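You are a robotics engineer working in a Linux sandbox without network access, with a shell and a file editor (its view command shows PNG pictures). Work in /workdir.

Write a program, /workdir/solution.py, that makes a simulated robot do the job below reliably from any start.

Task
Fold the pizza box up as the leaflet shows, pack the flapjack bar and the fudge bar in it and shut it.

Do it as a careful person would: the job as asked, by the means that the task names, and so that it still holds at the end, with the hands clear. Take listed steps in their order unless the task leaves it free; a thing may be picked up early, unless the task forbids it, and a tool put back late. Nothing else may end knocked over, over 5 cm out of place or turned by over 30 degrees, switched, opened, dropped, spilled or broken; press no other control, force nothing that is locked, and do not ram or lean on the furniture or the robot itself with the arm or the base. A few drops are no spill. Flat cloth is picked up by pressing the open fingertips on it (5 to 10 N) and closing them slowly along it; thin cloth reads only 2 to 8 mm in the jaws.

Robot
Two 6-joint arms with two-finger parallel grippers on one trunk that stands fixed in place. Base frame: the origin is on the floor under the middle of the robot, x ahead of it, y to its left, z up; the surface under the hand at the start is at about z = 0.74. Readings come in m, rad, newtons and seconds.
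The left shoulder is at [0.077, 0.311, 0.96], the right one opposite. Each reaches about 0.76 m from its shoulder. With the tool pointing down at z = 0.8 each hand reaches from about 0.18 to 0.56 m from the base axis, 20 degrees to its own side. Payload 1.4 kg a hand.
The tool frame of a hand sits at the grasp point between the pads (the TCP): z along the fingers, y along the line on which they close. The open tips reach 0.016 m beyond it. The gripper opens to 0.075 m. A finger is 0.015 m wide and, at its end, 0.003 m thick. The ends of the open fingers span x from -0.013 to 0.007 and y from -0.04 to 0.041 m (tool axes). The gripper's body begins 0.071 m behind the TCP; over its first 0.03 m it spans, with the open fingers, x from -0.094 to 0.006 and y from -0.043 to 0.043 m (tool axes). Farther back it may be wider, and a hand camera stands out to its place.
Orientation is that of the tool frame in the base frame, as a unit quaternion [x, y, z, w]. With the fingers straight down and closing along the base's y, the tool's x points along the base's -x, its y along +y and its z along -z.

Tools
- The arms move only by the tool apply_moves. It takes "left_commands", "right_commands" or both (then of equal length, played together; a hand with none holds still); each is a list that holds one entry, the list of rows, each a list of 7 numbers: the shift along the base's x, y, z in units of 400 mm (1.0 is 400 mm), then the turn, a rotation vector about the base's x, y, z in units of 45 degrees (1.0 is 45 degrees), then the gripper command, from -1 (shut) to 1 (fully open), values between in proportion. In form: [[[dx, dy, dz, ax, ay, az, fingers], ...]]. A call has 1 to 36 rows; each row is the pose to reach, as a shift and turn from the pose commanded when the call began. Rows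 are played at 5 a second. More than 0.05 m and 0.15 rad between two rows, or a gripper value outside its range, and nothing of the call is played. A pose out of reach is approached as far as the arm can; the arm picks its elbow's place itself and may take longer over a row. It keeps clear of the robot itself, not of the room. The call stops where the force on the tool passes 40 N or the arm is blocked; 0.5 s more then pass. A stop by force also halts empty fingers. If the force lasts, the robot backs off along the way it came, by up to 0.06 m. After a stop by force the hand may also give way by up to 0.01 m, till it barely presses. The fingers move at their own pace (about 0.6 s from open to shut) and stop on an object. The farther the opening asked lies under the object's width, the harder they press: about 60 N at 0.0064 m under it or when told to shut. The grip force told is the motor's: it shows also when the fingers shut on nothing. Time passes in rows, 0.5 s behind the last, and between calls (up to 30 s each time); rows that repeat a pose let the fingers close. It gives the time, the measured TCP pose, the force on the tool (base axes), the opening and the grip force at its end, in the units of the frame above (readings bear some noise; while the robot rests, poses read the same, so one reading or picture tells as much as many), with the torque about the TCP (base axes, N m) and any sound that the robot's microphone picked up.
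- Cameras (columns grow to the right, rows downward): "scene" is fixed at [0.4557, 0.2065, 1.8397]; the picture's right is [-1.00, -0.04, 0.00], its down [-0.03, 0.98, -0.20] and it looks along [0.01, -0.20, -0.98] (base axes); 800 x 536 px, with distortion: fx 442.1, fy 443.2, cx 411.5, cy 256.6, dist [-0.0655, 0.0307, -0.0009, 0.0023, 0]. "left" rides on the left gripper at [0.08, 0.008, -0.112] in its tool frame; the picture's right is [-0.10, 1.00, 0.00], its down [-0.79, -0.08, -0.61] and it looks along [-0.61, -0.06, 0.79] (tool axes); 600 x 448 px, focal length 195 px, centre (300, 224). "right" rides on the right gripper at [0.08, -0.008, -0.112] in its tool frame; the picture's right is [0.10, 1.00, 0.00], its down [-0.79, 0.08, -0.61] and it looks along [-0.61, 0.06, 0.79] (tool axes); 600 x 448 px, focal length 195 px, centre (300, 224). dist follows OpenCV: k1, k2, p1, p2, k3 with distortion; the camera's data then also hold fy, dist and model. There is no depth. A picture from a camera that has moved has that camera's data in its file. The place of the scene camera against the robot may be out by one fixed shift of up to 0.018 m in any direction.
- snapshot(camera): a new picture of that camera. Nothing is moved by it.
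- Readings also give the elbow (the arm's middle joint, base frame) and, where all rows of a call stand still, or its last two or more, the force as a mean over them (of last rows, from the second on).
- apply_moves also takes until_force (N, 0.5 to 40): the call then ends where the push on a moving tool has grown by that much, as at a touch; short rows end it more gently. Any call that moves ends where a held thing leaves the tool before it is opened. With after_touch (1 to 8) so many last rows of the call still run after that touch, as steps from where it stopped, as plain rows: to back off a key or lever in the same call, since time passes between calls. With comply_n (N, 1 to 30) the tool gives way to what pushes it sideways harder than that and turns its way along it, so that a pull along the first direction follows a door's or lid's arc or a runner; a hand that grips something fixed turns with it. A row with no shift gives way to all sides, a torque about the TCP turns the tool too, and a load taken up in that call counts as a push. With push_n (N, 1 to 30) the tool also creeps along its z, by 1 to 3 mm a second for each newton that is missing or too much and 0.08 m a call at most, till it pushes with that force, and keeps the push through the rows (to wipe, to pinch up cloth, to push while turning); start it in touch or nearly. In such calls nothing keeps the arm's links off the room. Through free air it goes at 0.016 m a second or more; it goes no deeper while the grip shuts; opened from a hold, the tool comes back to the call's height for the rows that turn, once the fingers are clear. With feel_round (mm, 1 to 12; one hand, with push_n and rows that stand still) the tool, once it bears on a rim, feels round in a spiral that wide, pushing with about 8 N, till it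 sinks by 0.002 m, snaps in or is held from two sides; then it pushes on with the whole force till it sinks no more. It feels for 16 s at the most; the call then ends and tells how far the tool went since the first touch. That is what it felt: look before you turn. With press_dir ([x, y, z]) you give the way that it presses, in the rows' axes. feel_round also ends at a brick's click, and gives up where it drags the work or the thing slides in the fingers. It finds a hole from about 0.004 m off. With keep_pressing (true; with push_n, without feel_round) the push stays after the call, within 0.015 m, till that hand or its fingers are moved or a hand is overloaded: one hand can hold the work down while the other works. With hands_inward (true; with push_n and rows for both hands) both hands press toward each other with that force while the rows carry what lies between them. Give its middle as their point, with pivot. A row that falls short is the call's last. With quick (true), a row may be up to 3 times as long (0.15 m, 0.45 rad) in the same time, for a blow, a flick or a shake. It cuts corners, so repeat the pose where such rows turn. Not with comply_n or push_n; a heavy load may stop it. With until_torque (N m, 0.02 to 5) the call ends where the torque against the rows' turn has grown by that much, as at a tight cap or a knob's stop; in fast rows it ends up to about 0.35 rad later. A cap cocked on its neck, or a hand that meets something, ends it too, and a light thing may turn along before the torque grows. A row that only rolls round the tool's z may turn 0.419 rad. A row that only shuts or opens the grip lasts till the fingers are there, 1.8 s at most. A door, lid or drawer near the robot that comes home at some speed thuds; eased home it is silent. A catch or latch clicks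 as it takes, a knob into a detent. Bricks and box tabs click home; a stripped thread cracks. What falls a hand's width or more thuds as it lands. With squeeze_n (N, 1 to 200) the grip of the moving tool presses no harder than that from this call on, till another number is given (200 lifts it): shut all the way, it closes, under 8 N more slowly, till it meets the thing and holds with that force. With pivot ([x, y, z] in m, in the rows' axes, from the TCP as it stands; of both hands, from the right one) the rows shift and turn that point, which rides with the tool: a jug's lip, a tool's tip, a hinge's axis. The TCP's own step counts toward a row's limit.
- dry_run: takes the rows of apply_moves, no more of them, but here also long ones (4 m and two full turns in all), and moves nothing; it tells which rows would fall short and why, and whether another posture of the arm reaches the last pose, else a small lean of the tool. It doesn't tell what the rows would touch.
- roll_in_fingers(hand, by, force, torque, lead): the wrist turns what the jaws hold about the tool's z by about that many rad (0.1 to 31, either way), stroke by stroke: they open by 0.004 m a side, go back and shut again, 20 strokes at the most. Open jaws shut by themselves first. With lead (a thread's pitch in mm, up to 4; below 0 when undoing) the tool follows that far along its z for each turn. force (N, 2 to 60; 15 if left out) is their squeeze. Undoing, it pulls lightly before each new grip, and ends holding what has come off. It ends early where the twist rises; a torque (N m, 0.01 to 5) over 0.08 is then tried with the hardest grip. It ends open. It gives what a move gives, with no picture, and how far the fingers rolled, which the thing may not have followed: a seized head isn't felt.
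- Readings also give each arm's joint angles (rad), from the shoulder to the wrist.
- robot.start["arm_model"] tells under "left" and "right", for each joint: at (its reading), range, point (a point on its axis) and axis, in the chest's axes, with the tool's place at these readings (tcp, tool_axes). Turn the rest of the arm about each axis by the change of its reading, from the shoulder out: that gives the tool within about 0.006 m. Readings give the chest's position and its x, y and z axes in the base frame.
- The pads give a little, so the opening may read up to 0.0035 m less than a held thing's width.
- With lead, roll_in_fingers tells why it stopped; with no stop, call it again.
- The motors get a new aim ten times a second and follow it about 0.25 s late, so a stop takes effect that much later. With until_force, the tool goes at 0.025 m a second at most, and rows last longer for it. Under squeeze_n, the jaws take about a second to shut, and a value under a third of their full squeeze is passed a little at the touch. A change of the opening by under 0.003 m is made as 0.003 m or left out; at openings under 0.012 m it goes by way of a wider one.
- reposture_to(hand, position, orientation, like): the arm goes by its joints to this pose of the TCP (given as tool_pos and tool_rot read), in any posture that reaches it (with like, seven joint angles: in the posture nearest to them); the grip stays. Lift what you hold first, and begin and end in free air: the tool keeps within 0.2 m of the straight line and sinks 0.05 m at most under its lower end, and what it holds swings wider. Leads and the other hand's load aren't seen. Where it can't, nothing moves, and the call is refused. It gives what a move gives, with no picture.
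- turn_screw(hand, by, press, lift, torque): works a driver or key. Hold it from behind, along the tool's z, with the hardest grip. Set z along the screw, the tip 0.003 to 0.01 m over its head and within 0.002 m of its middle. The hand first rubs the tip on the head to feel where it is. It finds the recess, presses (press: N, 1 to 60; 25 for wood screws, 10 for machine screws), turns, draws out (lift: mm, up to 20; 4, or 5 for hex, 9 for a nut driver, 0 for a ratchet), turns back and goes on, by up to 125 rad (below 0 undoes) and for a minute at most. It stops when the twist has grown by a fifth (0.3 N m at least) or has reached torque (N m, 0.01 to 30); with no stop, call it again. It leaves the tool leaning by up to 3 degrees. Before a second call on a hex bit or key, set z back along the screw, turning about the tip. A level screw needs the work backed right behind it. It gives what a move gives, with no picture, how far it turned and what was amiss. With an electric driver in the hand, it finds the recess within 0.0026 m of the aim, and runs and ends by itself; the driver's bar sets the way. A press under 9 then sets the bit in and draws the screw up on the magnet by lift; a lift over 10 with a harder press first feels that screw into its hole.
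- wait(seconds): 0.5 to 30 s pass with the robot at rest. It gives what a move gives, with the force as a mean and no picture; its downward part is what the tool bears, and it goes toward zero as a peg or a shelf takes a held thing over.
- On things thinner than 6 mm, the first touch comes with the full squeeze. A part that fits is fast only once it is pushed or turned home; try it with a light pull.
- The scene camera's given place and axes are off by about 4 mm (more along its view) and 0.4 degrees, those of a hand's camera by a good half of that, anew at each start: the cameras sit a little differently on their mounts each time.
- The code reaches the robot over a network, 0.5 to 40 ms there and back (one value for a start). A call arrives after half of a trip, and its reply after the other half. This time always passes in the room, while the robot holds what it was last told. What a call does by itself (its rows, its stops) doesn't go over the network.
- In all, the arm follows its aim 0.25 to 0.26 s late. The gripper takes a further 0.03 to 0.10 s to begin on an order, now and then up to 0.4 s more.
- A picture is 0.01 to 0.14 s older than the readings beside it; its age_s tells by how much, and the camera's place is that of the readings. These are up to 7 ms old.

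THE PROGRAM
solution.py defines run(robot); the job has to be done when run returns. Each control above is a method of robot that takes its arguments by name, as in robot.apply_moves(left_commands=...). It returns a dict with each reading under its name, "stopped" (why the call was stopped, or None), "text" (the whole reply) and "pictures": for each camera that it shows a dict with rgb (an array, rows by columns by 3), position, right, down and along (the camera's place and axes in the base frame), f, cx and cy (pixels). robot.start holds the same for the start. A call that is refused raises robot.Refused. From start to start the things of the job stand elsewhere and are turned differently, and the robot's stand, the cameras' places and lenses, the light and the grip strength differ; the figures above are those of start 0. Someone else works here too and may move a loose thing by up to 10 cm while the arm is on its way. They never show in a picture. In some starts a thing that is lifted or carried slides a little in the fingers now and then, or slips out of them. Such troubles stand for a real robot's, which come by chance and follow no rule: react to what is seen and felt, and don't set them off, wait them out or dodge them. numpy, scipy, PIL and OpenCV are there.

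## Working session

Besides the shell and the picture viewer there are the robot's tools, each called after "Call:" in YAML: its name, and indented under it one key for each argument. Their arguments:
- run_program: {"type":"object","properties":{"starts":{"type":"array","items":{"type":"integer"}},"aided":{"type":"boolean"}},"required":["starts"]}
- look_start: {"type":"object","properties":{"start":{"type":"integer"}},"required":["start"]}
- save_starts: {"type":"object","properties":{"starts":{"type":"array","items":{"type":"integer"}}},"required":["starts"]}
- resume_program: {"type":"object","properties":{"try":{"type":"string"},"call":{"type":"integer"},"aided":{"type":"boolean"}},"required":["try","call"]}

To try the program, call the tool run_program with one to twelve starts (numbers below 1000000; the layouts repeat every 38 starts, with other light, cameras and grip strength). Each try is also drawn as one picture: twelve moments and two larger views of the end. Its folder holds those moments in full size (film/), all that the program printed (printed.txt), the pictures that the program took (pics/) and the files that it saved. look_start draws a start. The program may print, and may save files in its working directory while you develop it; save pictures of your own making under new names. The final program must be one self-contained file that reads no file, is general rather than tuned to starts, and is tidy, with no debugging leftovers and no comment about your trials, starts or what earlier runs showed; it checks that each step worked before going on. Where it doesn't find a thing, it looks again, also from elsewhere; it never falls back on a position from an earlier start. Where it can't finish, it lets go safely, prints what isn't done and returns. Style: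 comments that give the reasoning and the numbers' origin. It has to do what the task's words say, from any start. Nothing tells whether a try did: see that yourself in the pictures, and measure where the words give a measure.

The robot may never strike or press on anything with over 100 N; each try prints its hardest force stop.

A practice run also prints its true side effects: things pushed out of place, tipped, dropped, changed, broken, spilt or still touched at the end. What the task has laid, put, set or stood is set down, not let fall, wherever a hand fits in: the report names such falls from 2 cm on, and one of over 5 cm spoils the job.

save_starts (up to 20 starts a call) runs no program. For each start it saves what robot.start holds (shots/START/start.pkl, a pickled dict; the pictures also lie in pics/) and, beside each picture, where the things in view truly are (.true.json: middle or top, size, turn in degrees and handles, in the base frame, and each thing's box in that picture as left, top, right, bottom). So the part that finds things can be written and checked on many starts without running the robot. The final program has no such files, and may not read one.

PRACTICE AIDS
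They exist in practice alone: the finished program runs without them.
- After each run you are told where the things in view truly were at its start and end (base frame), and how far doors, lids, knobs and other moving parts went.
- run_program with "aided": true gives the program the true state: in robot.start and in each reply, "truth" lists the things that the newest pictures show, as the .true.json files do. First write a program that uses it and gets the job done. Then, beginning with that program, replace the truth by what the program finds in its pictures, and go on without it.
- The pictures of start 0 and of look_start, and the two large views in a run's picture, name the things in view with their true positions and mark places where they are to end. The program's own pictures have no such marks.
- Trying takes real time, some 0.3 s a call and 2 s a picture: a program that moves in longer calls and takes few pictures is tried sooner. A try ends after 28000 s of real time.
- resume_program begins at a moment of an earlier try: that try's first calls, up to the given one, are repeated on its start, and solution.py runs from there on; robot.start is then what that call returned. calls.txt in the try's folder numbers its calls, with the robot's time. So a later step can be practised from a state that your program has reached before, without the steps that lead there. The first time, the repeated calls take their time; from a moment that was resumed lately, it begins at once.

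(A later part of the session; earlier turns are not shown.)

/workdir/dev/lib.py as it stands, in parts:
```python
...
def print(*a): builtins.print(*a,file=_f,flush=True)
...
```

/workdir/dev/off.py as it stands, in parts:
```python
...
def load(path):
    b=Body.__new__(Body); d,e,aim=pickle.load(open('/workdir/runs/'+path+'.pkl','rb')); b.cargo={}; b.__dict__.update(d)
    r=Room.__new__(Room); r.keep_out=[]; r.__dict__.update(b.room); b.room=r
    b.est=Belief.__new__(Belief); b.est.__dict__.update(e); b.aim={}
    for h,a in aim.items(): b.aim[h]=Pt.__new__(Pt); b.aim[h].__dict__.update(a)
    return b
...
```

```bash
cd /workdir && cat src/f_fold.py
```

```text
KEEP,GIVE=0.65,12.
# flap: the crease it turns about, its length, where along the crease the fingers may go
FLAPS={'side+':('side+',53.,(-70,70)),'side-':('side-',53.,(-70,70)),'wing+':('wing+',45.3,(-285,-208)),'wing-':('wing-',45.3,(-285,-208)),
       'flap':('flap',44.9,(-52,52)),'inner':('top',59.2,(-24,24)),'front':('front',59.,(-60,60))}
def crease_frame(st,name,along=0):
    """A point of the crease, and the direction across it, away from the parent panel."""
    parent,p,d,_=PANELS[name]; R,t=st.frames()[parent]; d=np.array([*d,0.]); p=np.array([*p,0.])+abs(d[[1,0,2]])*along
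    return t+R@p,R@d
def with_angles(st,angles):
    st=st.copy(); st.ang.update(angles); return st
def bent(name,angle): return {'top':angle/2,'inner':angle/2} if name=='inner' else {name:angle}
def bend(st,name): return st.ang['top']+st.ang['inner'] if name=='inner' else st.ang[name]
def arc(r,degrees): return r*heading(degrees)[:2]
class Jaws:
    """A hand whose jaws close across a level crease. Places are (out from the crease, up from the card's middle); lean > 0 tips the hand the way the flap folds."""
    def __init__(s,st,crease,h,sign,along,pitch):
        s.h,s.sign=h,sign; s.p,out=crease_frame(st,crease,along); s.out=unit(out*[1,1,0]); s.axis=cross(s.out,Z); s.p[2]=TABLE+THICK/2
        y=s.out*sign; s.R=rot(y,pitch)@np.array([cross(y,-Z),y,-Z]).T; s.tip=TIP-X*10*ramp(s.R[2,0],-0.1,0.1)
    def pose(s,which,place,lean,w,f=(0,0),grip=None):
        """which: -1 puts the inner fingertip at the place, 1 the outer one, 0 the point between them."""
        return Pt(s.p+s.out*place[0]+Z*place[1],rot(s.axis,lean)@s.R,w,s.tip+Y*which*s.sign*w/2,s.out*f[0]+Z*f[1],grip)
    def pin(s,d,lean,w,press=0,grip=None,up=0,both=False):
        return s.pose(both-1,[-d,THICK/2+up]+arc(both*w/2,lean),lean,w,(0,-press),grip)
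    def place(s,p): return np.array([(p-s.p)@s.out,p[2]-s.p[2]])
def rate(b,h,keys,other=None):
    """The worth of a hand's key poses: their least clearance, which counts for little beyond 12 mm."""
    m=np.inf
    for pt,card,touch in keys:
        m=min(m,b.spare(h,pt,card,touch,other))
        if m<-15: return m
    return min(m,12)+0.1*min(m,40)
# ---------------------------------------------------------------- folding a flap with one hand
FLAT_LEAN,MOST_LEAN=-2.2,46.
LOW=10
def pinch_steps(L,d,start,goal,lean0=0.):
    """(flap angle, lean of the hand, opening) while one fingertip pins the card d inside the crease and the other carries the flap's edge round."""
    out=[]; A=np.array([-d,THICK/2]); lean=lean0
    for th in np.r_[np.arange(start,goal,1.),goal]:
        E=arc(L,th)-A; psi,far=azimuth(E),np.linalg.norm(E)
        if not out: overlap=far*np.sin(np.radians(psi-lean0))
        stuck=psi-np.degrees(np.arcsin(min(overlap/far,1)))
        lean=max(lean,min(max(min(stuck,lean+1) if th-lean<58 else lean0,th-78 if th>78 else lean0),MOST_LEAN))
        if lean>=MOST_LEAN and th-lean<40: out.append((th,lean,out[-1][2])); break
        w=max(far*np.cos(np.radians(psi-lean))+THICK/2*abs(np.sin(np.radians(th-lean))),0)
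        if th>90+lean: w=(d*np.sin(np.radians(th))+THICK)/np.sin(np.radians(th-lean))
        out.append((th,lean,w))
    return np.array(out)
def farthest(name): return {'inner':28,'side+':36,'side-':36}.get(name,40)
def plan_pinch(b,st,name,draws=100):
    crease,L,span=FLAPS[name]; now=bend(st,name); touch=(name,crease,PANELS[crease][0])+('fear+','fear-')*(name=='inner')
    cards=[Card(with_angles(st,bent(name,a))) for a in(now,max(now,45),135)]
    def score(h,sign,along,pitch):
        J=Jaws(st,crease,h,sign,along,pitch); d=OPEN-7-L
        keys=[(J.pin(d,MOST_LEAN,62,21),cards[1],touch),(J.pin(6,FLAT_LEAN,OPEN,27),cards[0],touch),(J.pin(20,0,OPEN,up=70),cards[0],touch),(J.pin(farthest(name),MOST_LEAN,20,21),cards[2],touch)]
        if name=='inner': keys=[(J.pin(10,42,60,21),cards[1],touch),*keys[1:3]]
        return rate(b,h,keys)-0.12*abs(pitch)-abs(along-np.mean(span))*0.02+min(b.room.on_table(J.p-J.out*15)-25,0)+0.2*(now<LOW)*min(b.room.on_table(J.p+J.out*L)-10,0)
    return search(score,list(HANDS),[1,-1],span,(-40,40),draws=draws)
def rest_angle(farthest): return KEEP*(farthest-GIVE)
def pinch_pass(b,name,how,goal,squeeze,hold,firmness):
    """Fold the flap toward `goal` once and let it go. Returns how far it can have gone."""
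    crease,L,_=FLAPS[name]; st=b.est.box(); J=Jaws(st,crease,*how); h=J.h; now=max(bend(st,name),0); low=now<LOW; lean=FLAT_LEAN
    d=6 if low else min(OPEN-7-L*np.cos(np.radians(now)),farthest(name)); S=pinch_steps(L,d,now,goal,lean); w0=min(S[0,2]+(11 if low else 14),OPEN)
    high=L*np.sin(np.radians(now))+12; above=J.pin(d,lean,w0,up=high); press=firmness*(24 if low else 21)
    if np.linalg.norm(b.aim[h].point(above.at)-above.point())>60 or np.trace(b.aim[h].R.T@above.R)<2.8: b.travel(h,J.pin(d,lean,w0,up=high+20))
    b.go(h,above,step=15,free=True,squeeze_n=200)
    off=(above.point()-b.here(h).point(above.at))*[0.7,0.7,0]
    def down(w,force,grip=None): return J.pin(d,FLAT_LEAN,w,force,grip,-3,low).but(off,grip=grip)
    rows=b.path(h,[down(w0,0)],step=12); rows+=rows[-1:]+between(rows[-1],down(w0,press+3*low),12); rows+=rows[-1:]
    rows+=between(rows[-1],down(S[0,2],press+3*low,S[0,2]-20),2.7); rows+=rows[-1:]*3
    caught=True
    if low:
        b.play({h:rows},again=2,squeeze_n=squeeze); rows=[]; rep(b,h,'catch'); caught=b.width(h)>L-9 and b.last[h+'_finger_force']>5
        if caught: d=max(b.width(h)+1-L,1); S=pinch_steps(L,d,now,goal,lean)
    if caught:
        elbow=[inverse(h,pt.tcp,pt.R)[2] for pt in(J.pin(d,lean,w) for _,lean,w in S)]
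        t=np.r_[0,np.cumsum(np.max([abs(np.diff(S[:,1]))/np.where(S[1:,1]<(22 if low else 8),3.5,6),abs(np.diff(S[:,2]))/4,abs(np.diff(elbow))/0.07],0))+1e-6]
        for k in np.linspace(0,t[-1],int(t[-1])+2)[1:]:
            th,lean,w=(np.interp(k,t,S[:,i]) for i in range(3)); grip=max(w-20+12*ramp(th,100,135),0)
            rows.append(J.pin(d,lean,w,press,grip,up=-3-lean/12).but(off*low,grip=grip))
        b.play({h:rows},again=2,carry_on=S[-1,0]>100,squeeze_n=squeeze); rep(b,h,'d%.0f %s'%(d,I(S[-1])))
        if b.last[h+'_finger_force']>3 or S[-1,0]>100: b.wait(hold)
    high=max(high,L*np.sin(np.radians(min(rest_angle(S[-1,0]+20),90)))+14)
    b.go(h,J.pin(d,lean,OPEN,press*0.5),J.pin(d,lean*0.6*(not low),OPEN,3),J.pin(d,0,OPEN,up=high),step=15,spin=8,squeeze_n=200,again=1,carry_on=True)
    return S[-1,0]+(8 if low else 25) if caught else 25
def fold_flap(b,name,plan,least,most):
    """Pinch the flap up, further each time, until it rests at `least` degrees or the card has slid out of good reach."""
    def spread(low,high):
        low,high=low-4,max(high,low+5); top=0.2*(low+high)
        return {name:(low-top,high-top),'top':(top-3,top+3)} if name=='inner' else {name:(low,high)}
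    room,how=plan; h=how[0]; make_way(b,OTHER[h]); let_go(b,h)
    b.travel(h,Jaws(b.est.box(),FLAPS[name][0],*how).pin(15,0,OPEN,up=30+40*(name=='inner' or bend(b.est.box(),name)>15))); st=observe(b,h); overloads=b.overloads
    for _ in range(5):
        now=bend(st,name); firmness=max(1-0.06*(b.overloads-overloads),0.65)
        if now>=least or b.spare(h,Jaws(st,FLAPS[name][0],*how).pin(6,FLAT_LEAN,OPEN,27),Card(st),NAMES)<min(room-8,-2): return
        goal,squeeze,hold=(50,17,2) if now<LOW else (70,10,2) if now<22 else (145,11,2 if now<38 else 4)
        b.outcomes=(spread(now,rest_angle(goal+25)),)
        b.outcomes=(spread(now,rest_angle(pinch_pass(b,name,how,min(goal,most),squeeze,hold,firmness))),); st=review(b,h)
# ---------------------------------------------------------------- holding the card down
RIM=((89,89),(-55,55),52)
def hold_pose(st,h,u,v,z,tilt,side,roll,up=0,press=0):
    """Shut fingertips on the card, or a little apart on the front wall's rim, which then lies between them."""
    p=st.c+st.R@[u,v,THICK]; R=leaning(h,p,tilt,side,roll)
    return Pt(p+Z*(z+up),R,3*(z>0),TIP-X*10*ramp(R[2,0],-0.1,0.1),-Z*press)
def plan_hold(b,st,h,patch,cards,other,draws=100,press=18):
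    """The best way for a hand to press somewhere on the patch (range of u, range of v, height). A hold that it has already is kept if it will do."""
    *spans,z=patch; touch=('front','top','inner','fear+','fear-','flap') if z else ('base','back','lid','front')
    def score(u,v,*lean):
        pt=hold_pose(st,h,u,v,z,*lean,press=press); m=rate(b,h,[(pt,cards[0],touch)],other); tilt=np.hypot(*lean[:2])
        if m>-15: m=min(m,rate(b,h,[(pt,c,touch) for c in cards[1:]]+[(pt.but(Z*(35 if z else 65),f=(0,0,0)),cards[0],())],other if z else None))
        return m-0.05*tilt-0.25*max(tilt-24,0)-0.01*abs(lean[2])-0.02*abs(v-np.mean(spans[1]))+min(b.room.on_table(pt.point())-20,0)
    now=b.holding.get(h)
    if now and now[2]==z and all(lo<=x<=hi for x,(lo,hi) in zip(now,spans)) and score(*now[:2],*now[3:])>4: return score(*now[:2],*now[3:]),now
    value,(u,v,*lean)=search(score,*spans,(-30,40),(-30,30),(-100,100),draws=2*draws)
    return value,[u,v,z,*lean]
def best_pair(b,st,options,draws):
    """The best way to share the work: (score, working hand's arguments, holding hand's). Each option is a plan for the working hand: its score, its arguments, its key poses from where the work begins, and the patch to be held."""
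    best=(-np.inf,None,None)
    for value,how,keys,patch in sorted(options,key=lambda f:-f[0]-2*(OTHER[f[1][0]] in b.holding)):
        if value<-15 and best[1] is None: best=(value,how,None)
        if value<max(best[0],-15) or best[0]>10: continue
        h=how[0]; q0,q1=(inverse(h,p.tcp,p.R) for p in(rest_pose(h),keys[0][0]))
        other=np.r_[b.bulk(h,*(k[0] for k in keys)),obstacle(*(arm_balls(h,q0+(q1-q0)*t,OPEN) for t in(0.4,0.7)))]
        held=plan_hold(b,st,OTHER[h],patch,list(dict.fromkeys(k[1] for k in keys)),other,draws)
        best=max(best,(min(value,held[0]+3),how,held[1]),key=lambda f:f[0])
    return best
def let_go(b,h):
    if h not in b.holding: return
    g=OTHER[h]; pt=b.aim[h].but(f=(0,0,0)); up=pt.but(Z*65)
    if apart(b.balls(h,up),b.bulk(g))<20: b.travel(g,rest_pose(g))
    del b.holding[h]; b.go(h,pt,up,step=20)
def come_clear(b):
    """End all pushing, and lift both hands off the work together, so that neither gets in the other's way; then draw them apart."""
    b.holding={}; eased={}
    for h in HANDS: pt=b.here(h); eased[h]=pt.but(w=max(pt.w,20))
    lift=max(TABLE+85-min(pt.point(TIP)[2] for pt in eased.values()),0); near=apart(b.balls('left'),b.bulk('right'))<60
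    raised={h:pt.but(Z*lift) for h,pt in eased.items() if near or lift>10 and pt.point(TIP)[2]<TABLE+75}
    parted={h:pt.but(unit((shoulder(h)-pt.tcp)*[1,1,0])*55) for h,pt in raised.items() if near}
    for poses in({h:eased[h] for h in raised},raised,parted):
        with suppress(Stuck):
            if poses: b.play({h:b.path(h,[pt],step=14) for h,pt in poses.items()},squeeze_n=200,again=1,carry_on=True)
def make_way(b,h):
    let_go(b,h)
    if not b.at_rest(h): b.travel(h,rest_pose(h))
def take_hold(b,h,how):
    """Have the other hand hold the box for hand h. 18 N on the card gives 10 N of friction, twice what a fold takes."""
    g=OTHER[h]; let_go(b,h)
    if b.holding.get(g)==how: return
    make_way(b,h); let_go(b,g); rim=how[2]>0; b.travel(g,hold_pose(b.est.box(),g,*how,up=35 if rim else 65)); st=observe(b,g)
    over=hold_pose(st,g,*how,up=7); shift=follow(b,g,[over],step=14,most=10)
    if rim: shift=settle(b,g,over,shift,most=10)
    pt=hold_pose(st,g,*how,press=14 if rim else 18).but(shift*[1,1,0]); b.holding[g]=how; b.go(g,pt,pt,pt,again=1); rep(b,g,'hold')
def follow(b,h,pts,shift=None,step=9,most=25,**kw):
    """Go through the poses, aiming off by `shift`; return the shift that also makes up for the error now left."""
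    shift=np.zeros(3) if shift is None else shift
    b.go(h,*(p.but(shift,grip=p.grip) for p in pts),step=step,again=1,carry_on=True,**kw); err=pts[-1].point()-b.here(h).point(pts[-1].at); b.err=err; b.err_t=b.last['time_s']
    shift=shift+0.9*err; return shift*min(1,most/np.linalg.norm(shift))
def settle(b,h,pt,shift,times=2,**kw):
    for _ in range(times):
        if np.linalg.norm(b.err)>2.5: shift=follow(b,h,[pt,pt],shift,**kw)
    return shift
# ---------------------------------------------------------------- folding a flap with two hands
def scoop_pose(J,L,angle,start,lean,gap=0,force=(0,0),w=34):
    """The outer pad behind a flap that stood at `start`: the flap's edge bears on the pad until the flap is the steeper of the two, then the fingertip bears on the flap. `force` is (toward the crease, round it)."""
    face=max(angle,90+lean); overlap=np.interp(angle,[35,80],[min(L*np.sin(np.radians(start))+THICK/2,14),14])
    tip=arc(L,angle)-arc(overlap,face)+arc(THICK/2*np.cos(np.radians(face-angle))+3*ramp(angle,95,150),face-90)
    return J.pose(1,tip+[gap,0],lean,w,arc(-force[0],angle)+arc(force[1],angle+90))
def plan_scoop(b,st,name,goal,draws=100):
    crease,L,span=FLAPS[name]; now=st.ang[name]; cards=[Card(with_angles(st,{name:a})) for a in(now,min(goal,100),goal)]; touch=(name,PANELS[name][0])
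    def keys(h,sign,along,pitch,lean):
        J=Jaws(st,crease,h,sign,along,pitch); first=scoop_pose(J,L,now,now,lean,gap=9)
        return [(first.but(Z*45),cards[0],()),(first,cards[0],touch),(scoop_pose(J,L,min(goal,100),now,lean),cards[1],touch),(scoop_pose(J,L,goal,now,lean),cards[2],touch)]
    def plan(h,part):
        def score(sign,along,pitch,lean): return rate(b,h,keys(h,sign,along,pitch,lean))-0.06*abs(pitch)-0.05*abs(lean+12)-0.2*max(45-now+lean,0)
        value,how=search(score,[1,-1],part,(-40,40),(-30,15),draws=draws//2)
        lo,hi=(-75,125 if st.ang['front']<5 else 60) if name[0]=='s' else (-290,-165)
        return value,[h]+how,keys(h,*how),((max(how[1]-reach,lo),min(how[1]+reach,hi)),(-68,68),0)
    cuts=np.linspace(*span,4); reach=110 if name[0]=='s' else 60
    return best_pair(b,st,[plan(h,tuple(cuts[i:i+2])) for h in HANDS for i in range(3)],draws)
def scoop(b,name,plan,goal,force=0,seconds=5):
    """Push a flap that stands ajar round to `goal` and keep it there, while the other hand holds the box."""
    _,(*how,lean),hold=plan; h=how[0]; crease,L,_=FLAPS[name]; take_hold(b,h,hold)
    st=b.est.box(); now=st.ang[name]; b.travel(h,scoop_pose(Jaws(st,crease,*how),L,now,now,lean,gap=9).but(Z*45))
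    st=observe(b,h); J=Jaws(st,crease,*how); begin=now=max(st.ang[name],0); free=min(goal,130)
    def pose(a,**k): return scoop_pose(J,L,a,now,lean,**k)
    def pushing(a): return pose(a,force=(np.interp(a,[25,60],[2,0]),np.interp(a,[0,90,150],[1,2.5,4])*min(0.3+(a-now)/40,1)))
    ears=[n for n in HINGES if PANELS[n][0]==name]; stood={name:(max(now-5,20),105)}
    b.outcomes=({**stood,**{n:(st.ang[n]-6,st.ang[n]+6) for n in ears}},{**stood,**dict.fromkeys(ears,(-50,8))})[:1+bool(force)]
    shift=follow(b,h,[pose(now,gap=9)],step=14)
    for end in([85] if begin<70<95<free else [])+[free]:
        rows=[pushing(a) for a in np.linspace(begin,end,int(abs(end-begin)/8)+2)]; shift=follow(b,h,rows,shift*0.7,most=12); begin=end; rep(b,h,'at%d'%end)
    if goal>free:
        rows=[pushing(a) for a in np.linspace(free,goal,4)[1:]]
        if force:
            rows=[rows[0].but(shift*[1,1,0],f=-J.out*4.5-Z*4)]
            for down in range(8,force+1,4):
                pt=pose(goal).but(shift*[1,1,0],f=-J.out*7-Z*down); b.go(h,*rows,pt,pt,step=6,again=1); rows=[]; rep(b,h,str(down))
                if b.here(h).point(pt.at)[2]<pt.point()[2]+1: break
        else: settle(b,h,rows[-1],follow(b,h,rows,shift*0.7,step=6,most=12),most=14)
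    b.wait(seconds); rep(b,h,'held')
    back=min(max(rest_angle(goal),now),85); b.go(h,*[pose(a,force=(0,(a-100)/15)) for a in(130,105) if a<goal],pose(back,gap=6),pose(back,gap=6).but(Z*50),step=14,again=1,carry_on=True)
    review(b,h)
# ---------------------------------------------------------------- the ears
SHUT=BALLS[BALLS[:,4]!=0]
EAR_ARM=45.
def ear_touch(st,name,angle,h,tilt,side,roll,low,twist,lead):
    """Shut fingers against the outer face of an ear: the fingertip's place, the tool's axes, the way to push, and where on the ear they bear (from its crease, above the side's)."""
    su,sv=(1 if name[0]=='f' else -1),(1 if name[-1]=='+' else -1); F,t=with_angles(st,{name:angle}).frames()[name]; push=unit(F[:,2]*[1,1,0])
    R=rot(cross(push,Z),lead)@rot(Z,su*sv*twist*(70-angle))@leaning(h,st.c+st.R@[88.2*su,86.6*sv,0],tilt,side,roll)
    L=(SHUT[:,:3]-TIP+4*X)@R.T@F; r=SHUT[:,3]; along,up=EAR_ARM+su*L[:,0],low+sv*L[:,1]
    deep=np.where((along<60+0.7*r)&(up<51+0.7*r),L[:,2]+r,-99); i=deep.argmax(); soft=np.exp((deep-deep[i])/1.5)
    return t+F@[(88.2+EAR_ARM)*su,(86.6+low)*sv,-deep[i]-THICK/2],R,push,soft@along/soft.sum(),soft@up/soft.sum(),deep[i]
def ear_pose(st,name,angle,*how,gap=0,up=0,push=0):
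    p,R,n=ear_touch(st,name,angle,*how)[:3]; p[2]=max(p[2],TABLE+12)
    return Pt(p-n*gap+Z*up,R,0,TIP-4*X,n*push)
def plan_ear(b,st,name,goal=142,draws=100):
    touch=(name,'base','back','front'); start=st.ang[name]; stages=[a for a in(15,65,110,goal) if a>start]; cards=[Card(with_angles(st,{name:a})) for a in(start,*stages)]
    def keys(*how): return [(ear_pose(st,name,start,*how,gap=9,up=60),cards[0],()),(ear_pose(st,name,start,*how,gap=4),cards[0],touch),*((ear_pose(st,name,a,*how),c,touch) for a,c in zip(stages,cards[1:]))]
    def tipping(*how):
        """A push high on the ear and near its crease tips the side wall. Early in the sweep that jams the ear's corner on the floor, late it bends the wall back out."""
        bear=np.array([ear_touch(st,name,a,*how)[3:] for a in(max(start,10),130)])
        return [16*(start<45),6]@np.maximum(bear[:,1]/np.maximum(bear[:,0],10)-0.45,0)+0.25*np.maximum(bear[:,2]-12,0).sum()
    def plan(h):
        score,how=search(lambda *x:rate(b,h,keys(h,*x))-tipping(h,*x)-0.04*np.hypot(*x[:2]),(-20,45),(-35,35),(-100,100),(11,28),(0,0.9),(0,25),draws=draws*3//2)
        return score,[h]+how,keys(h,*how),RIM if st.ang['front']>60 else ((-125,60) if name[0]=='f' else (-60,125),(-65,65),0)
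    return best_pair(b,st,[plan(h) for h in HANDS],draws)
def fold_ear(b,name,plan,goal,seconds):
    """Sweep an ear round to `goal` with shut fingers, while the other hand holds the box."""
    _,how,hold=plan; h=how[0]; side=PANELS[name][0]; take_hold(b,h,hold)
    st=b.est.box(); b.travel(h,ear_pose(st,name,st.ang[name],*how,gap=9,up=60)); st=observe(b,h); start=last=st.ang[name]
    def pose(a,**k): return ear_pose(st,name,a,*how,**k)
    b.outcomes=({name:(start-10,125),**({} if b.locked else {side:(st.ang[side]-13,st.ang[side]+5)})},)
    shift=follow(b,h,[pose(start,gap=9,up=60),pose(start,gap=9,up=3)],step=14,most=10)
    for end in(a for a in(50,goal) if a>start):
        rows=[pose(a,push=0.5+1.5*max(a,0)/140,up=np.interp(a,[0,70,140],[0,4,-1])) for a in np.linspace(last,end,int((end-last)/10)+2)]
        shift=follow(b,h,rows,shift*0.7,step=15,most=10); last=end; rep(b,h,'at%d'%end)
        if np.linalg.norm(b.err)>22: break
    else: settle(b,h,rows[-1],shift,most=12); b.wait(seconds); rep(b,h,'held')
    back=min(last-45,80); b.go(h,*(pose(a,push=1) for a in(140,120,100) if a<last-10),pose(back,gap=3,up=3),pose(back,gap=3,up=62),step=14,again=1,carry_on=True)
    review(b,h)
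# ---------------------------------------------------------------- the front wall
def curled(total):
    """The three creases of the front as the inner wall goes round."""
    front=np.interp(total,[35,70,110,150,180,210,270],[0,10,42,72,82,87,90]); top=min(0.52*(total-front),90)
    return {'front':front,'top':top,'inner':total-front-top}
def curl_pose(J,total,scoop,gap=0):
    """The inner fingertip behind the inner wall, until that has come up and leans over the ears."""
    a=curled(total); under=max(total,104+scoop)
    tip=arc(53,a['front'])+arc(6.9,a['front']+a['top'])+arc(52.3,total)-arc(np.interp(total,[80,125],[24,20]),under)+arc(np.interp(total,[100,170],[3.5,1.3]),under-90)
    if tip[1]<0.5: tip+=arc((0.5-tip[1])/np.sin(np.radians(under)),under)
    force=[np.interp(total,[30,70,110,148],v) for v in([0,-3,-3,-2.5],[0,1.2,-0.3,-2])]
    return J.pose(-1,tip+[gap,0],np.interp(total,[85,140],[scoop,-15]),np.interp(total,[100,150],[0,62]),force)
# total angle: the inner fingertip's place (out, up), the opening and the force (out, up)
OVER={158:(-35,76,62,-3,-2),168:(-28,68,62,0.5,-3),183:(-27,58,55,1,-5),205:(-30,45,40,1,-6)}
def over_pose(J,total):
    """The fingertip slides out along the inner wall for a long lever, then draws the front wall back off the ears, which it would jam, and presses down."""
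    out,up,w,*force=OVER[total]; return J.pose(-1,(out,up),-15,w,force)
ROLLED={'front':90,'top':82,'inner':97,'side+':89,'side-':89,'fear+':90,'fear-':90}
UNROLLED=(((84,94),(73,83),(95,105)),((74,92),(25,55),(85,120)),((38,66),(10,22),(20,85)),((10,40),(8,18),(15,55)))
def plan_press(b,st,h,other,draws=100):
    st=with_angles(st,ROLLED); return plan_hold(b,st,h,((88,88),(-68,68),52),[Card(st)],other,draws,26)
def curled_up(st): return bend(st,'inner')>75
def wedged(st): return st.ang['front']>75 and st.ang['front']+bend(st,'inner')>215
def plan_roll(b,st,draws=100):
    touch=('front','top','inner','fear+','fear-'); cards=[Card(st)]+[Card(with_angles(st,curled(a))) for a in(110,158,205,270)]
    def keys(h,sign,along,pitch,scoop):
        J=Jaws(st,'front',h,sign,along,pitch); first=roll_start(J,st,scoop); poses=curl_pose(J,110,scoop),cover_pose(J,scoop,60) if curled_up(st) else over_pose(J,158),over_pose(J,205),J.pose(1,(1.3,16),0,35)
        return [(first.but(Z*50),cards[0],()),(first,cards[0],touch)]+[(pt,c,touch) for pt,c in zip(poses,cards[1:])][int(curled_up(st)):]
    def plan(h,span):
        def worth(sign,along,pitch,scoop): return rate(b,h,keys(h,sign,along,pitch,scoop))-0.1*abs(pitch+20*sign*np.sign(along))-0.1*(scoop+40)-0.08*(45-abs(along))
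        score,how=search(worth,[1,-1],span,(-40,40),(-40,-22),draws=draws*2//3)
        if score>-15: score=min(score,plan_press(b,st,OTHER[h],b.bulk(h,Jaws(st,'front',h,*how[:3]).pose(0,(-3,10),0,9)),draws//2)[0]+3)
        return score,[h]+how,keys(h,*how),((-42,10),(-65,65),0)
    return best_pair(b,st,[plan(h,span) for h in HANDS for span in((-45,-20),(20,45))],draws)
def upright_pose(J,front,start,scoop,**kw):
    """The outer pad stands the front wall up; the curled inner wall, 58 mm long, passes between the jaws."""
    return scoop_pose(J,53,front,start,max(scoop,-28),w=70,**kw)
def cover_pose(J,scoop,w):
    """With the outer pad on the upright front wall, the hand leans out until the inner fingertip is above the inner wall's edge."""
    return J.pose(1,(1.3,42),scoop,w,(-2,0))
def roll_start(J,st,scoop):
    """Where the fingers begin: before the inner wall's edge, or astride the front if an earlier go has left it curled."""
    if curled_up(st): return upright_pose(J,st.ang['front'],st.ang['front'],scoop,gap=16)
    if st.ang['front']<30: return curl_pose(J,st.ang['front']+bend(st,'inner'),scoop,gap=18).but(f=(0,0,0))
    return curl_pose(J,118,scoop,gap=18).but(f=(0,0,0))
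def roll_over(b,plan):
    """Carry the inner wall's edge up, over the ears and down, then seat its tabs."""
    _,(*how,scoop),hold=plan; h=how[0]; take_hold(b,h,hold)
    st=b.est.box(); b.travel(h,roll_start(Jaws(st,'front',*how),st,scoop).but(Z*50)); st=observe(b,h)
    J=Jaws(st,'front',*how); last=min(st.ang['front']+bend(st,'inner'),118); clicks=max(b.clicks+1,2); loose={n:(72,92) for n in ROLLED if n[-1] in'+-'}
    b.outcomes=tuple({**dict(zip(('front','top','inner'),ranges)),**loose} for ranges in UNROLLED)
    shift=follow(b,h,[roll_start(J,st,scoop)],step=14)
    if curled_up(st):
        now=st.ang['front']; shift=follow(b,h,[upright_pose(J,a,now,scoop,force=(0,2)) for a in np.linspace(now,90,7)],shift*0.7,step=5,most=12,squeeze_n=20); rep(b,h,'upright')
        shift=follow(b,h,[cover_pose(J,scoop,w) for w in(70,70,60,50,50)],shift*0.7,step=5,most=12); rep(b,h,'cover')
    else:
        for a in(a for a in(80,115,140) if a>last):
            shift=follow(b,h,[curl_pose(J,t,scoop) for t in np.linspace(last,a,6)[1:]],shift*0.7,step=8 if a<100 else 4,most=12,squeeze_n=20); rep(b,h,str(a)); last=a
        pt=over_pose(J,158); shift=settle(b,h,pt,follow(b,h,[pt,pt],shift*0.7,step=4,most=16),1,most=16); shift-=J.out*(shift@J.out); rep(b,h,'158')
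    for a in(168,183,205)[2*curled_up(st):]: shift=follow(b,h,[over_pose(J,a)]*2,shift*0.7,step=3,most=12); rep(b,h,str(a))
    if b.err[2]<-7: b.go(h,*[b.aim[h].but(f=J.out*5-Z*14)]*3,step=3,again=1,carry_on=True); rep(b,h,'harder')
    heard=b.clicks; close_wall(b,h,J,shift*[1,1,0])
    if b.width(h)<5: b.outcomes=b.outcomes[2:]
    try: seat_tabs(b,h,J,clicks)
    finally:
        if b.clicks>=heard+2: b.locked=True; b.est.fix(ROLLED); b.outcomes=({},)
    b.go(h,*[b.here(h).but(w=26 if b.locked else 60)]*2,squeeze_n=200,again=1,carry_on=True); come_clear(b); make_way(b,OTHER[h]); st=review(b,h)
    if b.clicks>=2 and st.ang['front']+bend(st,'inner')>258: b.locked=True; b.est.fix(ROLLED)
def close_wall(b,h,J,shift):
    """Work the jaws down over the double wall and squeeze it, in turns. Fingertips on the floor would jam, so they are lifted off it first."""
    for down in(10,16,22):
        wedge=[J.pose(1,(1.3,z),lean,35,(-1,-down*part)).but(shift) for z,lean,part in((34,-10,0.5),(22,-5,1),(16,0,1),(16,0,1))]
        b.go(h,*wedge,step=4,again=3,carry_on=True,squeeze_n=20); rep(b,h,'down'); deep=J.place(b.here(h).point(J.tip))[1]<20
        if deep: b.go(h,*[J.pose(1,(1.3,16),0,35).but(shift/2)]*3,again=1,carry_on=True); rep(b,h,'up')
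        b.go(h,*[J.pose(1,(1.3,16),0,9,(0,0 if deep else -6)).but(shift/2,grip=0)]*6,step=5,again=2,carry_on=True,squeeze_n=55); rep(b,h,'hard')
        if b.width(h)<13: break
def seat_tabs(b,h,J,clicks):
    """Squeeze the double wall until the tabs are over their slots, and have the other hand press them in."""
    if not 5<b.width(h)<16: return
    g=OTHER[h]; clamp=J.pose(0,(J.place(b.here(h).point(J.tip))[0],10),0,9,(0,-8))
    for n,a in ROLLED.items(): b.est.expect(n,a,2)
    b.go(h,clamp,clamp,clamp,again=1,carry_on=True,squeeze_n=200); rep(b,h,'eased')
    pt=b.aim[g].but(f=(0,0,0)); del b.holding[g]; b.go(g,pt,pt.but(Z*65),step=20); value,how=plan_press(b,b.est.box(),g,b.bulk(h),200); log('press %.0f'%value,I(how))
    b.est.loosen(place=5,yaw=1.5); b.travel(g,hold_pose(b.est.box(),g,*how,up=35)); st=observe(b,g,steady=False)
    u=88.
    for _ in range(5):
        over=hold_pose(st,g,u,*how[1:],up=7); shift=settle(b,g,over,follow(b,g,[over],step=14,most=10),most=10)*[1,1,0]
        for f in(15,30):
            pt=hold_pose(st,g,u,*how[1:],press=f).but(shift); b.go(g,pt,pt,pt,again=2,carry_on=True); rep(b,g,str(f))
            if b.here(g).point(pt.at)[2]<TABLE+40: break
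        b.wait(1.5); u+=3 if (b.here(g).point(pt.at)-st.c)@st.R[:,0]<74 else -2.3
        if b.clicks<clicks: b.go(h,*[clamp.but(w=14)]*3,again=1,carry_on=True); rep(b,h,'loose')
        if b.clicks>=clicks: return b.go(g,over)
        b.go(h,*[clamp]*3,again=2,carry_on=True); b.go(g,b.here(g).but(Z*(over.point()[2]-b.here(g).point(over.at)[2])),over,again=2,carry_on=True)
```

```bash
cd /workdir && cat src/c_tour.py; cat dev/ed.py; cat dev/sum.sh; cat dev/call.py
```

```text
# ---------------------------------------------------------------- finding things in the scene picture
CELL = 4.0
MAP_X, MAP_Y = np.arange(-100, 1000, CELL), np.arange(-800, 600, CELL)
BARS = ('flapjack', 'fudge')
BAR = np.array([110.0, 48.0, 17.0])
SHEET = np.array([420.0, 135.0, 265.0])


def band(vw, hue, half, sat):
    """How surely each pixel has this hue (degrees, in View's sense) and at least this saturation."""
    return (ramp(-abs(wrap(vw.hue - hue)), -half - 6, -half + 6) * ramp(vw.sat, 0.7 * sat, 1.2 * sat) * ramp(vw.val, 35, 60)).astype(np.float32)


def colours(vw):
    return {'table': band(vw, HUE - 58, 32, 0.16), 'floor': band(vw, HUE + 34, 15, 0.33) * (1 - ramp(vw.sat, 0.8, 1.0)).astype(np.float32),
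            'flapjack': band(vw, 82, 14, 0.85), 'fudge': band(vw, -130, 22, 0.38),
            'white': ((1 - ramp(vw.sat, 0.13, 0.2)) * ramp(vw.val, 105, 140)).astype(np.float32)}


def lookup(vw, image, P):
    """The image's values at points of the room; 0 outside the picture."""
    flat = P.reshape(-1, P.shape[-2], 3)
    q = vw.px(flat)
    return (bil(image, q) * (vw.inside(q) & ((flat - vw.p) @ vw.R[:, 2] > 30))).reshape(P.shape[:-1]).astype(np.float32)


def from_above(vw, image, z=TABLE):
    x, y = np.meshgrid(MAP_X, MAP_Y, indexing='ij')
    return lookup(vw, image, np.stack([x, y, 0 * x + z], -1))


def stencil(polygons, yaw, half):
    out = np.zeros((2 * half + 1, 2 * half + 1), np.uint8)
    for P in polygons:
        q = (np.asarray(P) @ rot(Z, yaw)[:2, :2].T / CELL + half)[:, ::-1]
        cv2.fillPoly(out, [np.round(q * 16).astype(np.int32)], 1, shift=4)
    return out.astype(np.float32)


def best_place(score_at, yaws):
    best = (-np.inf,)
    for yaw in yaws:
        s = score_at(yaw)
        i, j = np.unravel_index(s.argmax(), s.shape)
        best = max(best, (float(s[i, j]), MAP_X[i], MAP_Y[j], float(yaw)))
    return best


def correlate(image, kernel):
    return cv2.filter2D(image, -1, kernel, borderType=cv2.BORDER_CONSTANT)


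def find_box(vw, st, yaws):
    """Share of the box that shows, and its place and heading: card inside the outline that it has from this camera, none around it."""
    C = colours(vw)
    card, bare = from_above(vw, vw.card), from_above(vw, np.maximum(C['table'], C['floor']))

    far = np.maximum(np.hypot(*np.meshgrid(MAP_X - st.c[0], MAP_Y - st.c[1], indexing='ij')) - 220, 0) / 400

    def score(yaw):
        F = State(st.c, rot(Z, yaw), st.ang).frames()
        corners = [F[n][1] + P @ F[n][0][:, :2].T - vw.p for n, P in zip(NAMES, POLY)]
        inner = stencil([(vw.p + P * (TABLE - vw.p[2]) / P[:, 2:] - st.c)[:, :2] for P in corners], 0, 110)
        rim = cv2.dilate(inner, np.ones((9, 9), np.uint8)) - inner
        return (correlate(card - 2 * bare, inner) - correlate(card, rim)) / inner.sum() - far

    rough = best_place(score, yaws)
    return best_place(score, rough[3] + np.arange(-6, 7, 1.5))


def rectangle(a, b):
    return [[(a / 2, b / 2), (-a / 2, b / 2), (-a / 2, -b / 2), (a / 2, -b / 2)]]


def find_bar(vw, name):
    """A bar shows as a frame of its own colour round a white label, or, upside down, all in its colour.
    Seen at a slant, its near sides add to the outline."""
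    C = colours(vw)
    own, white = (from_above(vw, C[k], TABLE + BAR[2]) for k in (name, 'white'))

    def score(yaw, side):
        shifts = np.linspace(0, side @ rot(Z, yaw)[:2, :2], 3)
        label, top = (stencil(rectangle(BAR[0] - a, BAR[1] - b), yaw, 30) for a, b in ((26, 18), (0, 0)))
        whole, wider = (stencil(np.add(rectangle(BAR[0] + m, BAR[1] + m), shifts[:, None]), yaw, 30) for m in (0, 30))
        frame = top - label
        labelled = np.minimum(correlate(own, (2 * frame - label - 0.7 * (wider - whole)) / frame.sum()) / 2,
                              correlate(white, label / label.sum()) + 0.5)
        return np.maximum(labelled, 0.6 * correlate(own, (whole - 0.7 * (wider - whole)) / whole.sum()))

    _, x, y, yaw = best_place(lambda a: score(a, np.zeros(2)), np.arange(0, 180, 10))
    side = (vw.p[:2] - [x, y]) * BAR[2] / max(vw.p[2] - TABLE, 60)
    return best_place(lambda a: score(a, side), yaw + np.arange(-14, 15, 2))


def find_edge(views):
    """The table's near edge as (heading of its inward normal, distance from the origin): table beyond, floor before."""
    table, floor = (np.max([from_above(vw, colours(vw)[k]) for vw in views], axis=0) for k in ('table', 'floor'))
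    x, y = np.meshgrid(MAP_X, MAP_Y, indexing='ij')
    near = (np.hypot(x - 300, y) < 600)
    best = (-np.inf,)
    for az in np.arange(-90, 90, 0.5):
        n = heading(az)
        k = ((x * n[0] + y * n[1])[near] / 2 + 500).astype(int)
        a, b = (np.convolve(np.bincount(k, m[near], 1100), np.ones(20))[:1100] for m in (table, floor))
        s = np.minimum(a[20:] - a[:-20], 2 * (b[:-20] - b[20:]))
        best = max(best, (float(s.max()), float(az), (s.argmax() + 1 - 500) * 2.0))
    return best


def find_leaflet(vw):
    """Middle of the sheet's foot and the heading in which it leans back: white within its outline, none outside."""
    C = colours(vw)
    image = cv2.GaussianBlur(C['white'] - C['table'] - 0.3 * vw.card, (0, 0), 1.0)
    a, b = np.linspace(-0.47, 0.47, 14), np.linspace(0.04, 0.96, 8)

    def outline_points(m):
        s, t = m / SHEET[0], m / 297
        return np.r_[np.c_[a, 0 * a - t], np.c_[0 * b + 0.5 + s, b], np.c_[0 * b - 0.5 - s, b]]

    def score(poses, m):
        def at(ab):
            back = np.c_[np.cos(np.radians(poses[:, 2])), np.sin(np.radians(poses[:, 2]))][:, None]
            xy = poses[:, None, :2] + back * ab[:, 1:] * SHEET[1] + back[..., ::-1] * [-1, 1] * ab[:, :1] * SHEET[0]
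            return lookup(vw, image, np.dstack([xy, 0 * xy[..., 0] + TABLE + ab[:, 1] * SHEET[2]]))
        return (at(outline_points(-m)) - at(outline_points(m))).mean(1) + 0.5 * at(outline_points(-60)).mean(1)

    def grid(*ranges):
        return np.stack(np.meshgrid(*ranges), -1).reshape(-1, 3)

    poses = grid(np.arange(250, 900, 25.), np.arange(-650, 400, 25.), np.arange(-100, 60, 8.))
    found = []
    for pose in poses[np.argsort(-score(poses, 25))[:12]]:
        for step, m in ((6, 12), (2, 5)):
            r = np.arange(-3, 4.) * step
            near = pose + grid(r, r, r / 4)
            s = score(near, m)
            pose = near[s.argmax()]
        found.append((float(s.max()), *pose))
    return max(found)
def sub(path,old_start,old_end,new):
    s=open(path).read(); i=s.index(old_start); j=s.index(old_end,i) if old_end else len(s)
    open(path,'w').write(s[:i]+new+s[j:])
def rp(path,*pairs):
    s=open(path).read()
    for a,b in pairs:
        assert a in s,a
        s=s.replace(a,b)
    open(path,'w').write(s)
A,B,C,T,D,R,M,W,F,G,H,I,J=('/workdir/src/%s.py'%n for n in'a_base b_box c_see c_tour d_est d_room e_move e_watch f_fold g_place h_lid i_bars j_job'.split())
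# brief: steps, troubles, wrong estimates
for d in runs/$1*; do echo == $d; grep -E '^#|STUCK|FAIL|GIVE|only|^shift|^slide|^draw|refind|TILT[5-9]|TILT[1-9][0-9]|blocked|OOR|click|seek' $d/out.txt | sed -E -e 's/ hold .* t/ t/' -e 's/ cpu.*//' -e 's/^(#[^:]*):([lr]),[^ ]*/\1\2/' -e "s/.*(left|right) OOR.*(other arm|body|posture|joint [0-9]).*/OOR \1 \2/" -e 's/^(shift .* -> [^ ]*) .*/\1/' -e 's/.*heard: (.*).\]/\1/' | awk '/FAIL|TILT/{if(++k>6)next} {print}' | head -90 | uniq -c | sed -E 's/^ *1 //; s/^ *([0-9]+) /\1x /' | cut -c1-${2:-80} | tr '\n' ';' | sed 's/  */ /g'; echo; tail -1 $d/printed.txt; done
import sys
for a in sys.argv[1:]:
    run,n=a.split(':'); t=[float(l.split()[1]) for l in open(f'/workdir/runs/{run}/out.txt') if l.startswith('@%s '%n)][0]
    print(a,t,[l.split()[0] for l in open(f'/workdir/runs/{run}/calls.txt') if l.split()[0].isdigit() and abs(float(l.split()[1])-t)<0.11])
```

```bash
cd /workdir && python3 - <<'E'
import pickle,numpy as np
out=pickle.load(open('dev/c3.pkl','rb'))
np.set_printoptions(precision=3,suppress=True,linewidth=200)
for cam in('scene','left','right'):
    V=[o[2] for o in out if o[1]==cam]; med=np.array([np.median(v,0) for v in V]); dev=np.vstack([v-m for v,m in zip(V,med)]); first=np.array([v[0] for v in V])-med
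    print(cam,len(V),'mean',med.mean(0),'sd',med.std(0),'min',med.min(0),'max',med.max(0),'within',dev.std(0),'max',abs(dev).max(0),'first',first.mean(0),first.std(0),abs(first).max(0))
E
ls shots | wc -l; cat dev/c2.py; ls runs/099_start65/pics | head; grep -l "find_leaflet" dev/*.py
```

```text
scene 71 mean [-0.003 -0.01 ] sd [0.039 0.036] min [-0.085 -0.105] max [0.095 0.055] within [0.003 0.005] max [0.04 0.05] first [-0.    -0.003] [0.002 0.006] [0.01 0.02]
left 71 mean [ 0.004 -0.005] sd [0.035 0.039] min [-0.155 -0.125] max [0.085 0.075] within [0.015 0.025] max [0.09 0.13] first [ 0.004 -0.03 ] [0.03  0.034] [0.09 0.13]
right 71 mean [0.001 0.004] sd [0.032 0.035] min [-0.095 -0.075] max [0.075 0.085] within [0.009 0.014] max [0.07 0.08] first [-0.004 -0.009] [0.005 0.008] [0.01  0.025]
37
exec(open('dev/off.py').read())
def loadv(path):
    name,pic,tool,pri,T=pickle.load(open('runs/'+path+'.pkl','rb'))
    pic=dict(pic); pic['rgb']=cv2.imdecode(pic['rgb'],1); grey=cv2.imdecode(pic.pop('grey'),0)/np.float32(255); edge=pic.pop('edge')
    return name,pic,tool,pri,T,grey,edge
if __name__=='__main__':
  ims=[]
  for n in sys.argv[1:]:
    name,pic,tool,pri,T,grey,edge=loadv(n); v=View(pic,name,tool)
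    ims.append(np.vstack([pic['rgb'][...,::-1],cv2.cvtColor((v.card*255).astype(np.uint8),8),cv2.cvtColor((v.grey*255).astype(np.uint8),8)]))
    for x,y in((200,100),(230,60),(150,130),(60,20),(100,100),(360,60),(300,380),(60,250)): print(n[-4:],x,y,pic['rgb'][y,x],'%.0f %.2f'%(v.hue[y,x],v.sat[y,x]))
  cv2.imwrite('view/a.jpg',cv2.resize(np.hstack(ims),None,fx=0.6,fy=0.6))
000_left.json
000_left.png
000_right.json
000_right.png
000_scene.json
000_scene.png
003_scene.json
003_scene.png
004_left.json
004_left.png
dev/final.py
dev/solution_072.py
dev/t9.py
```

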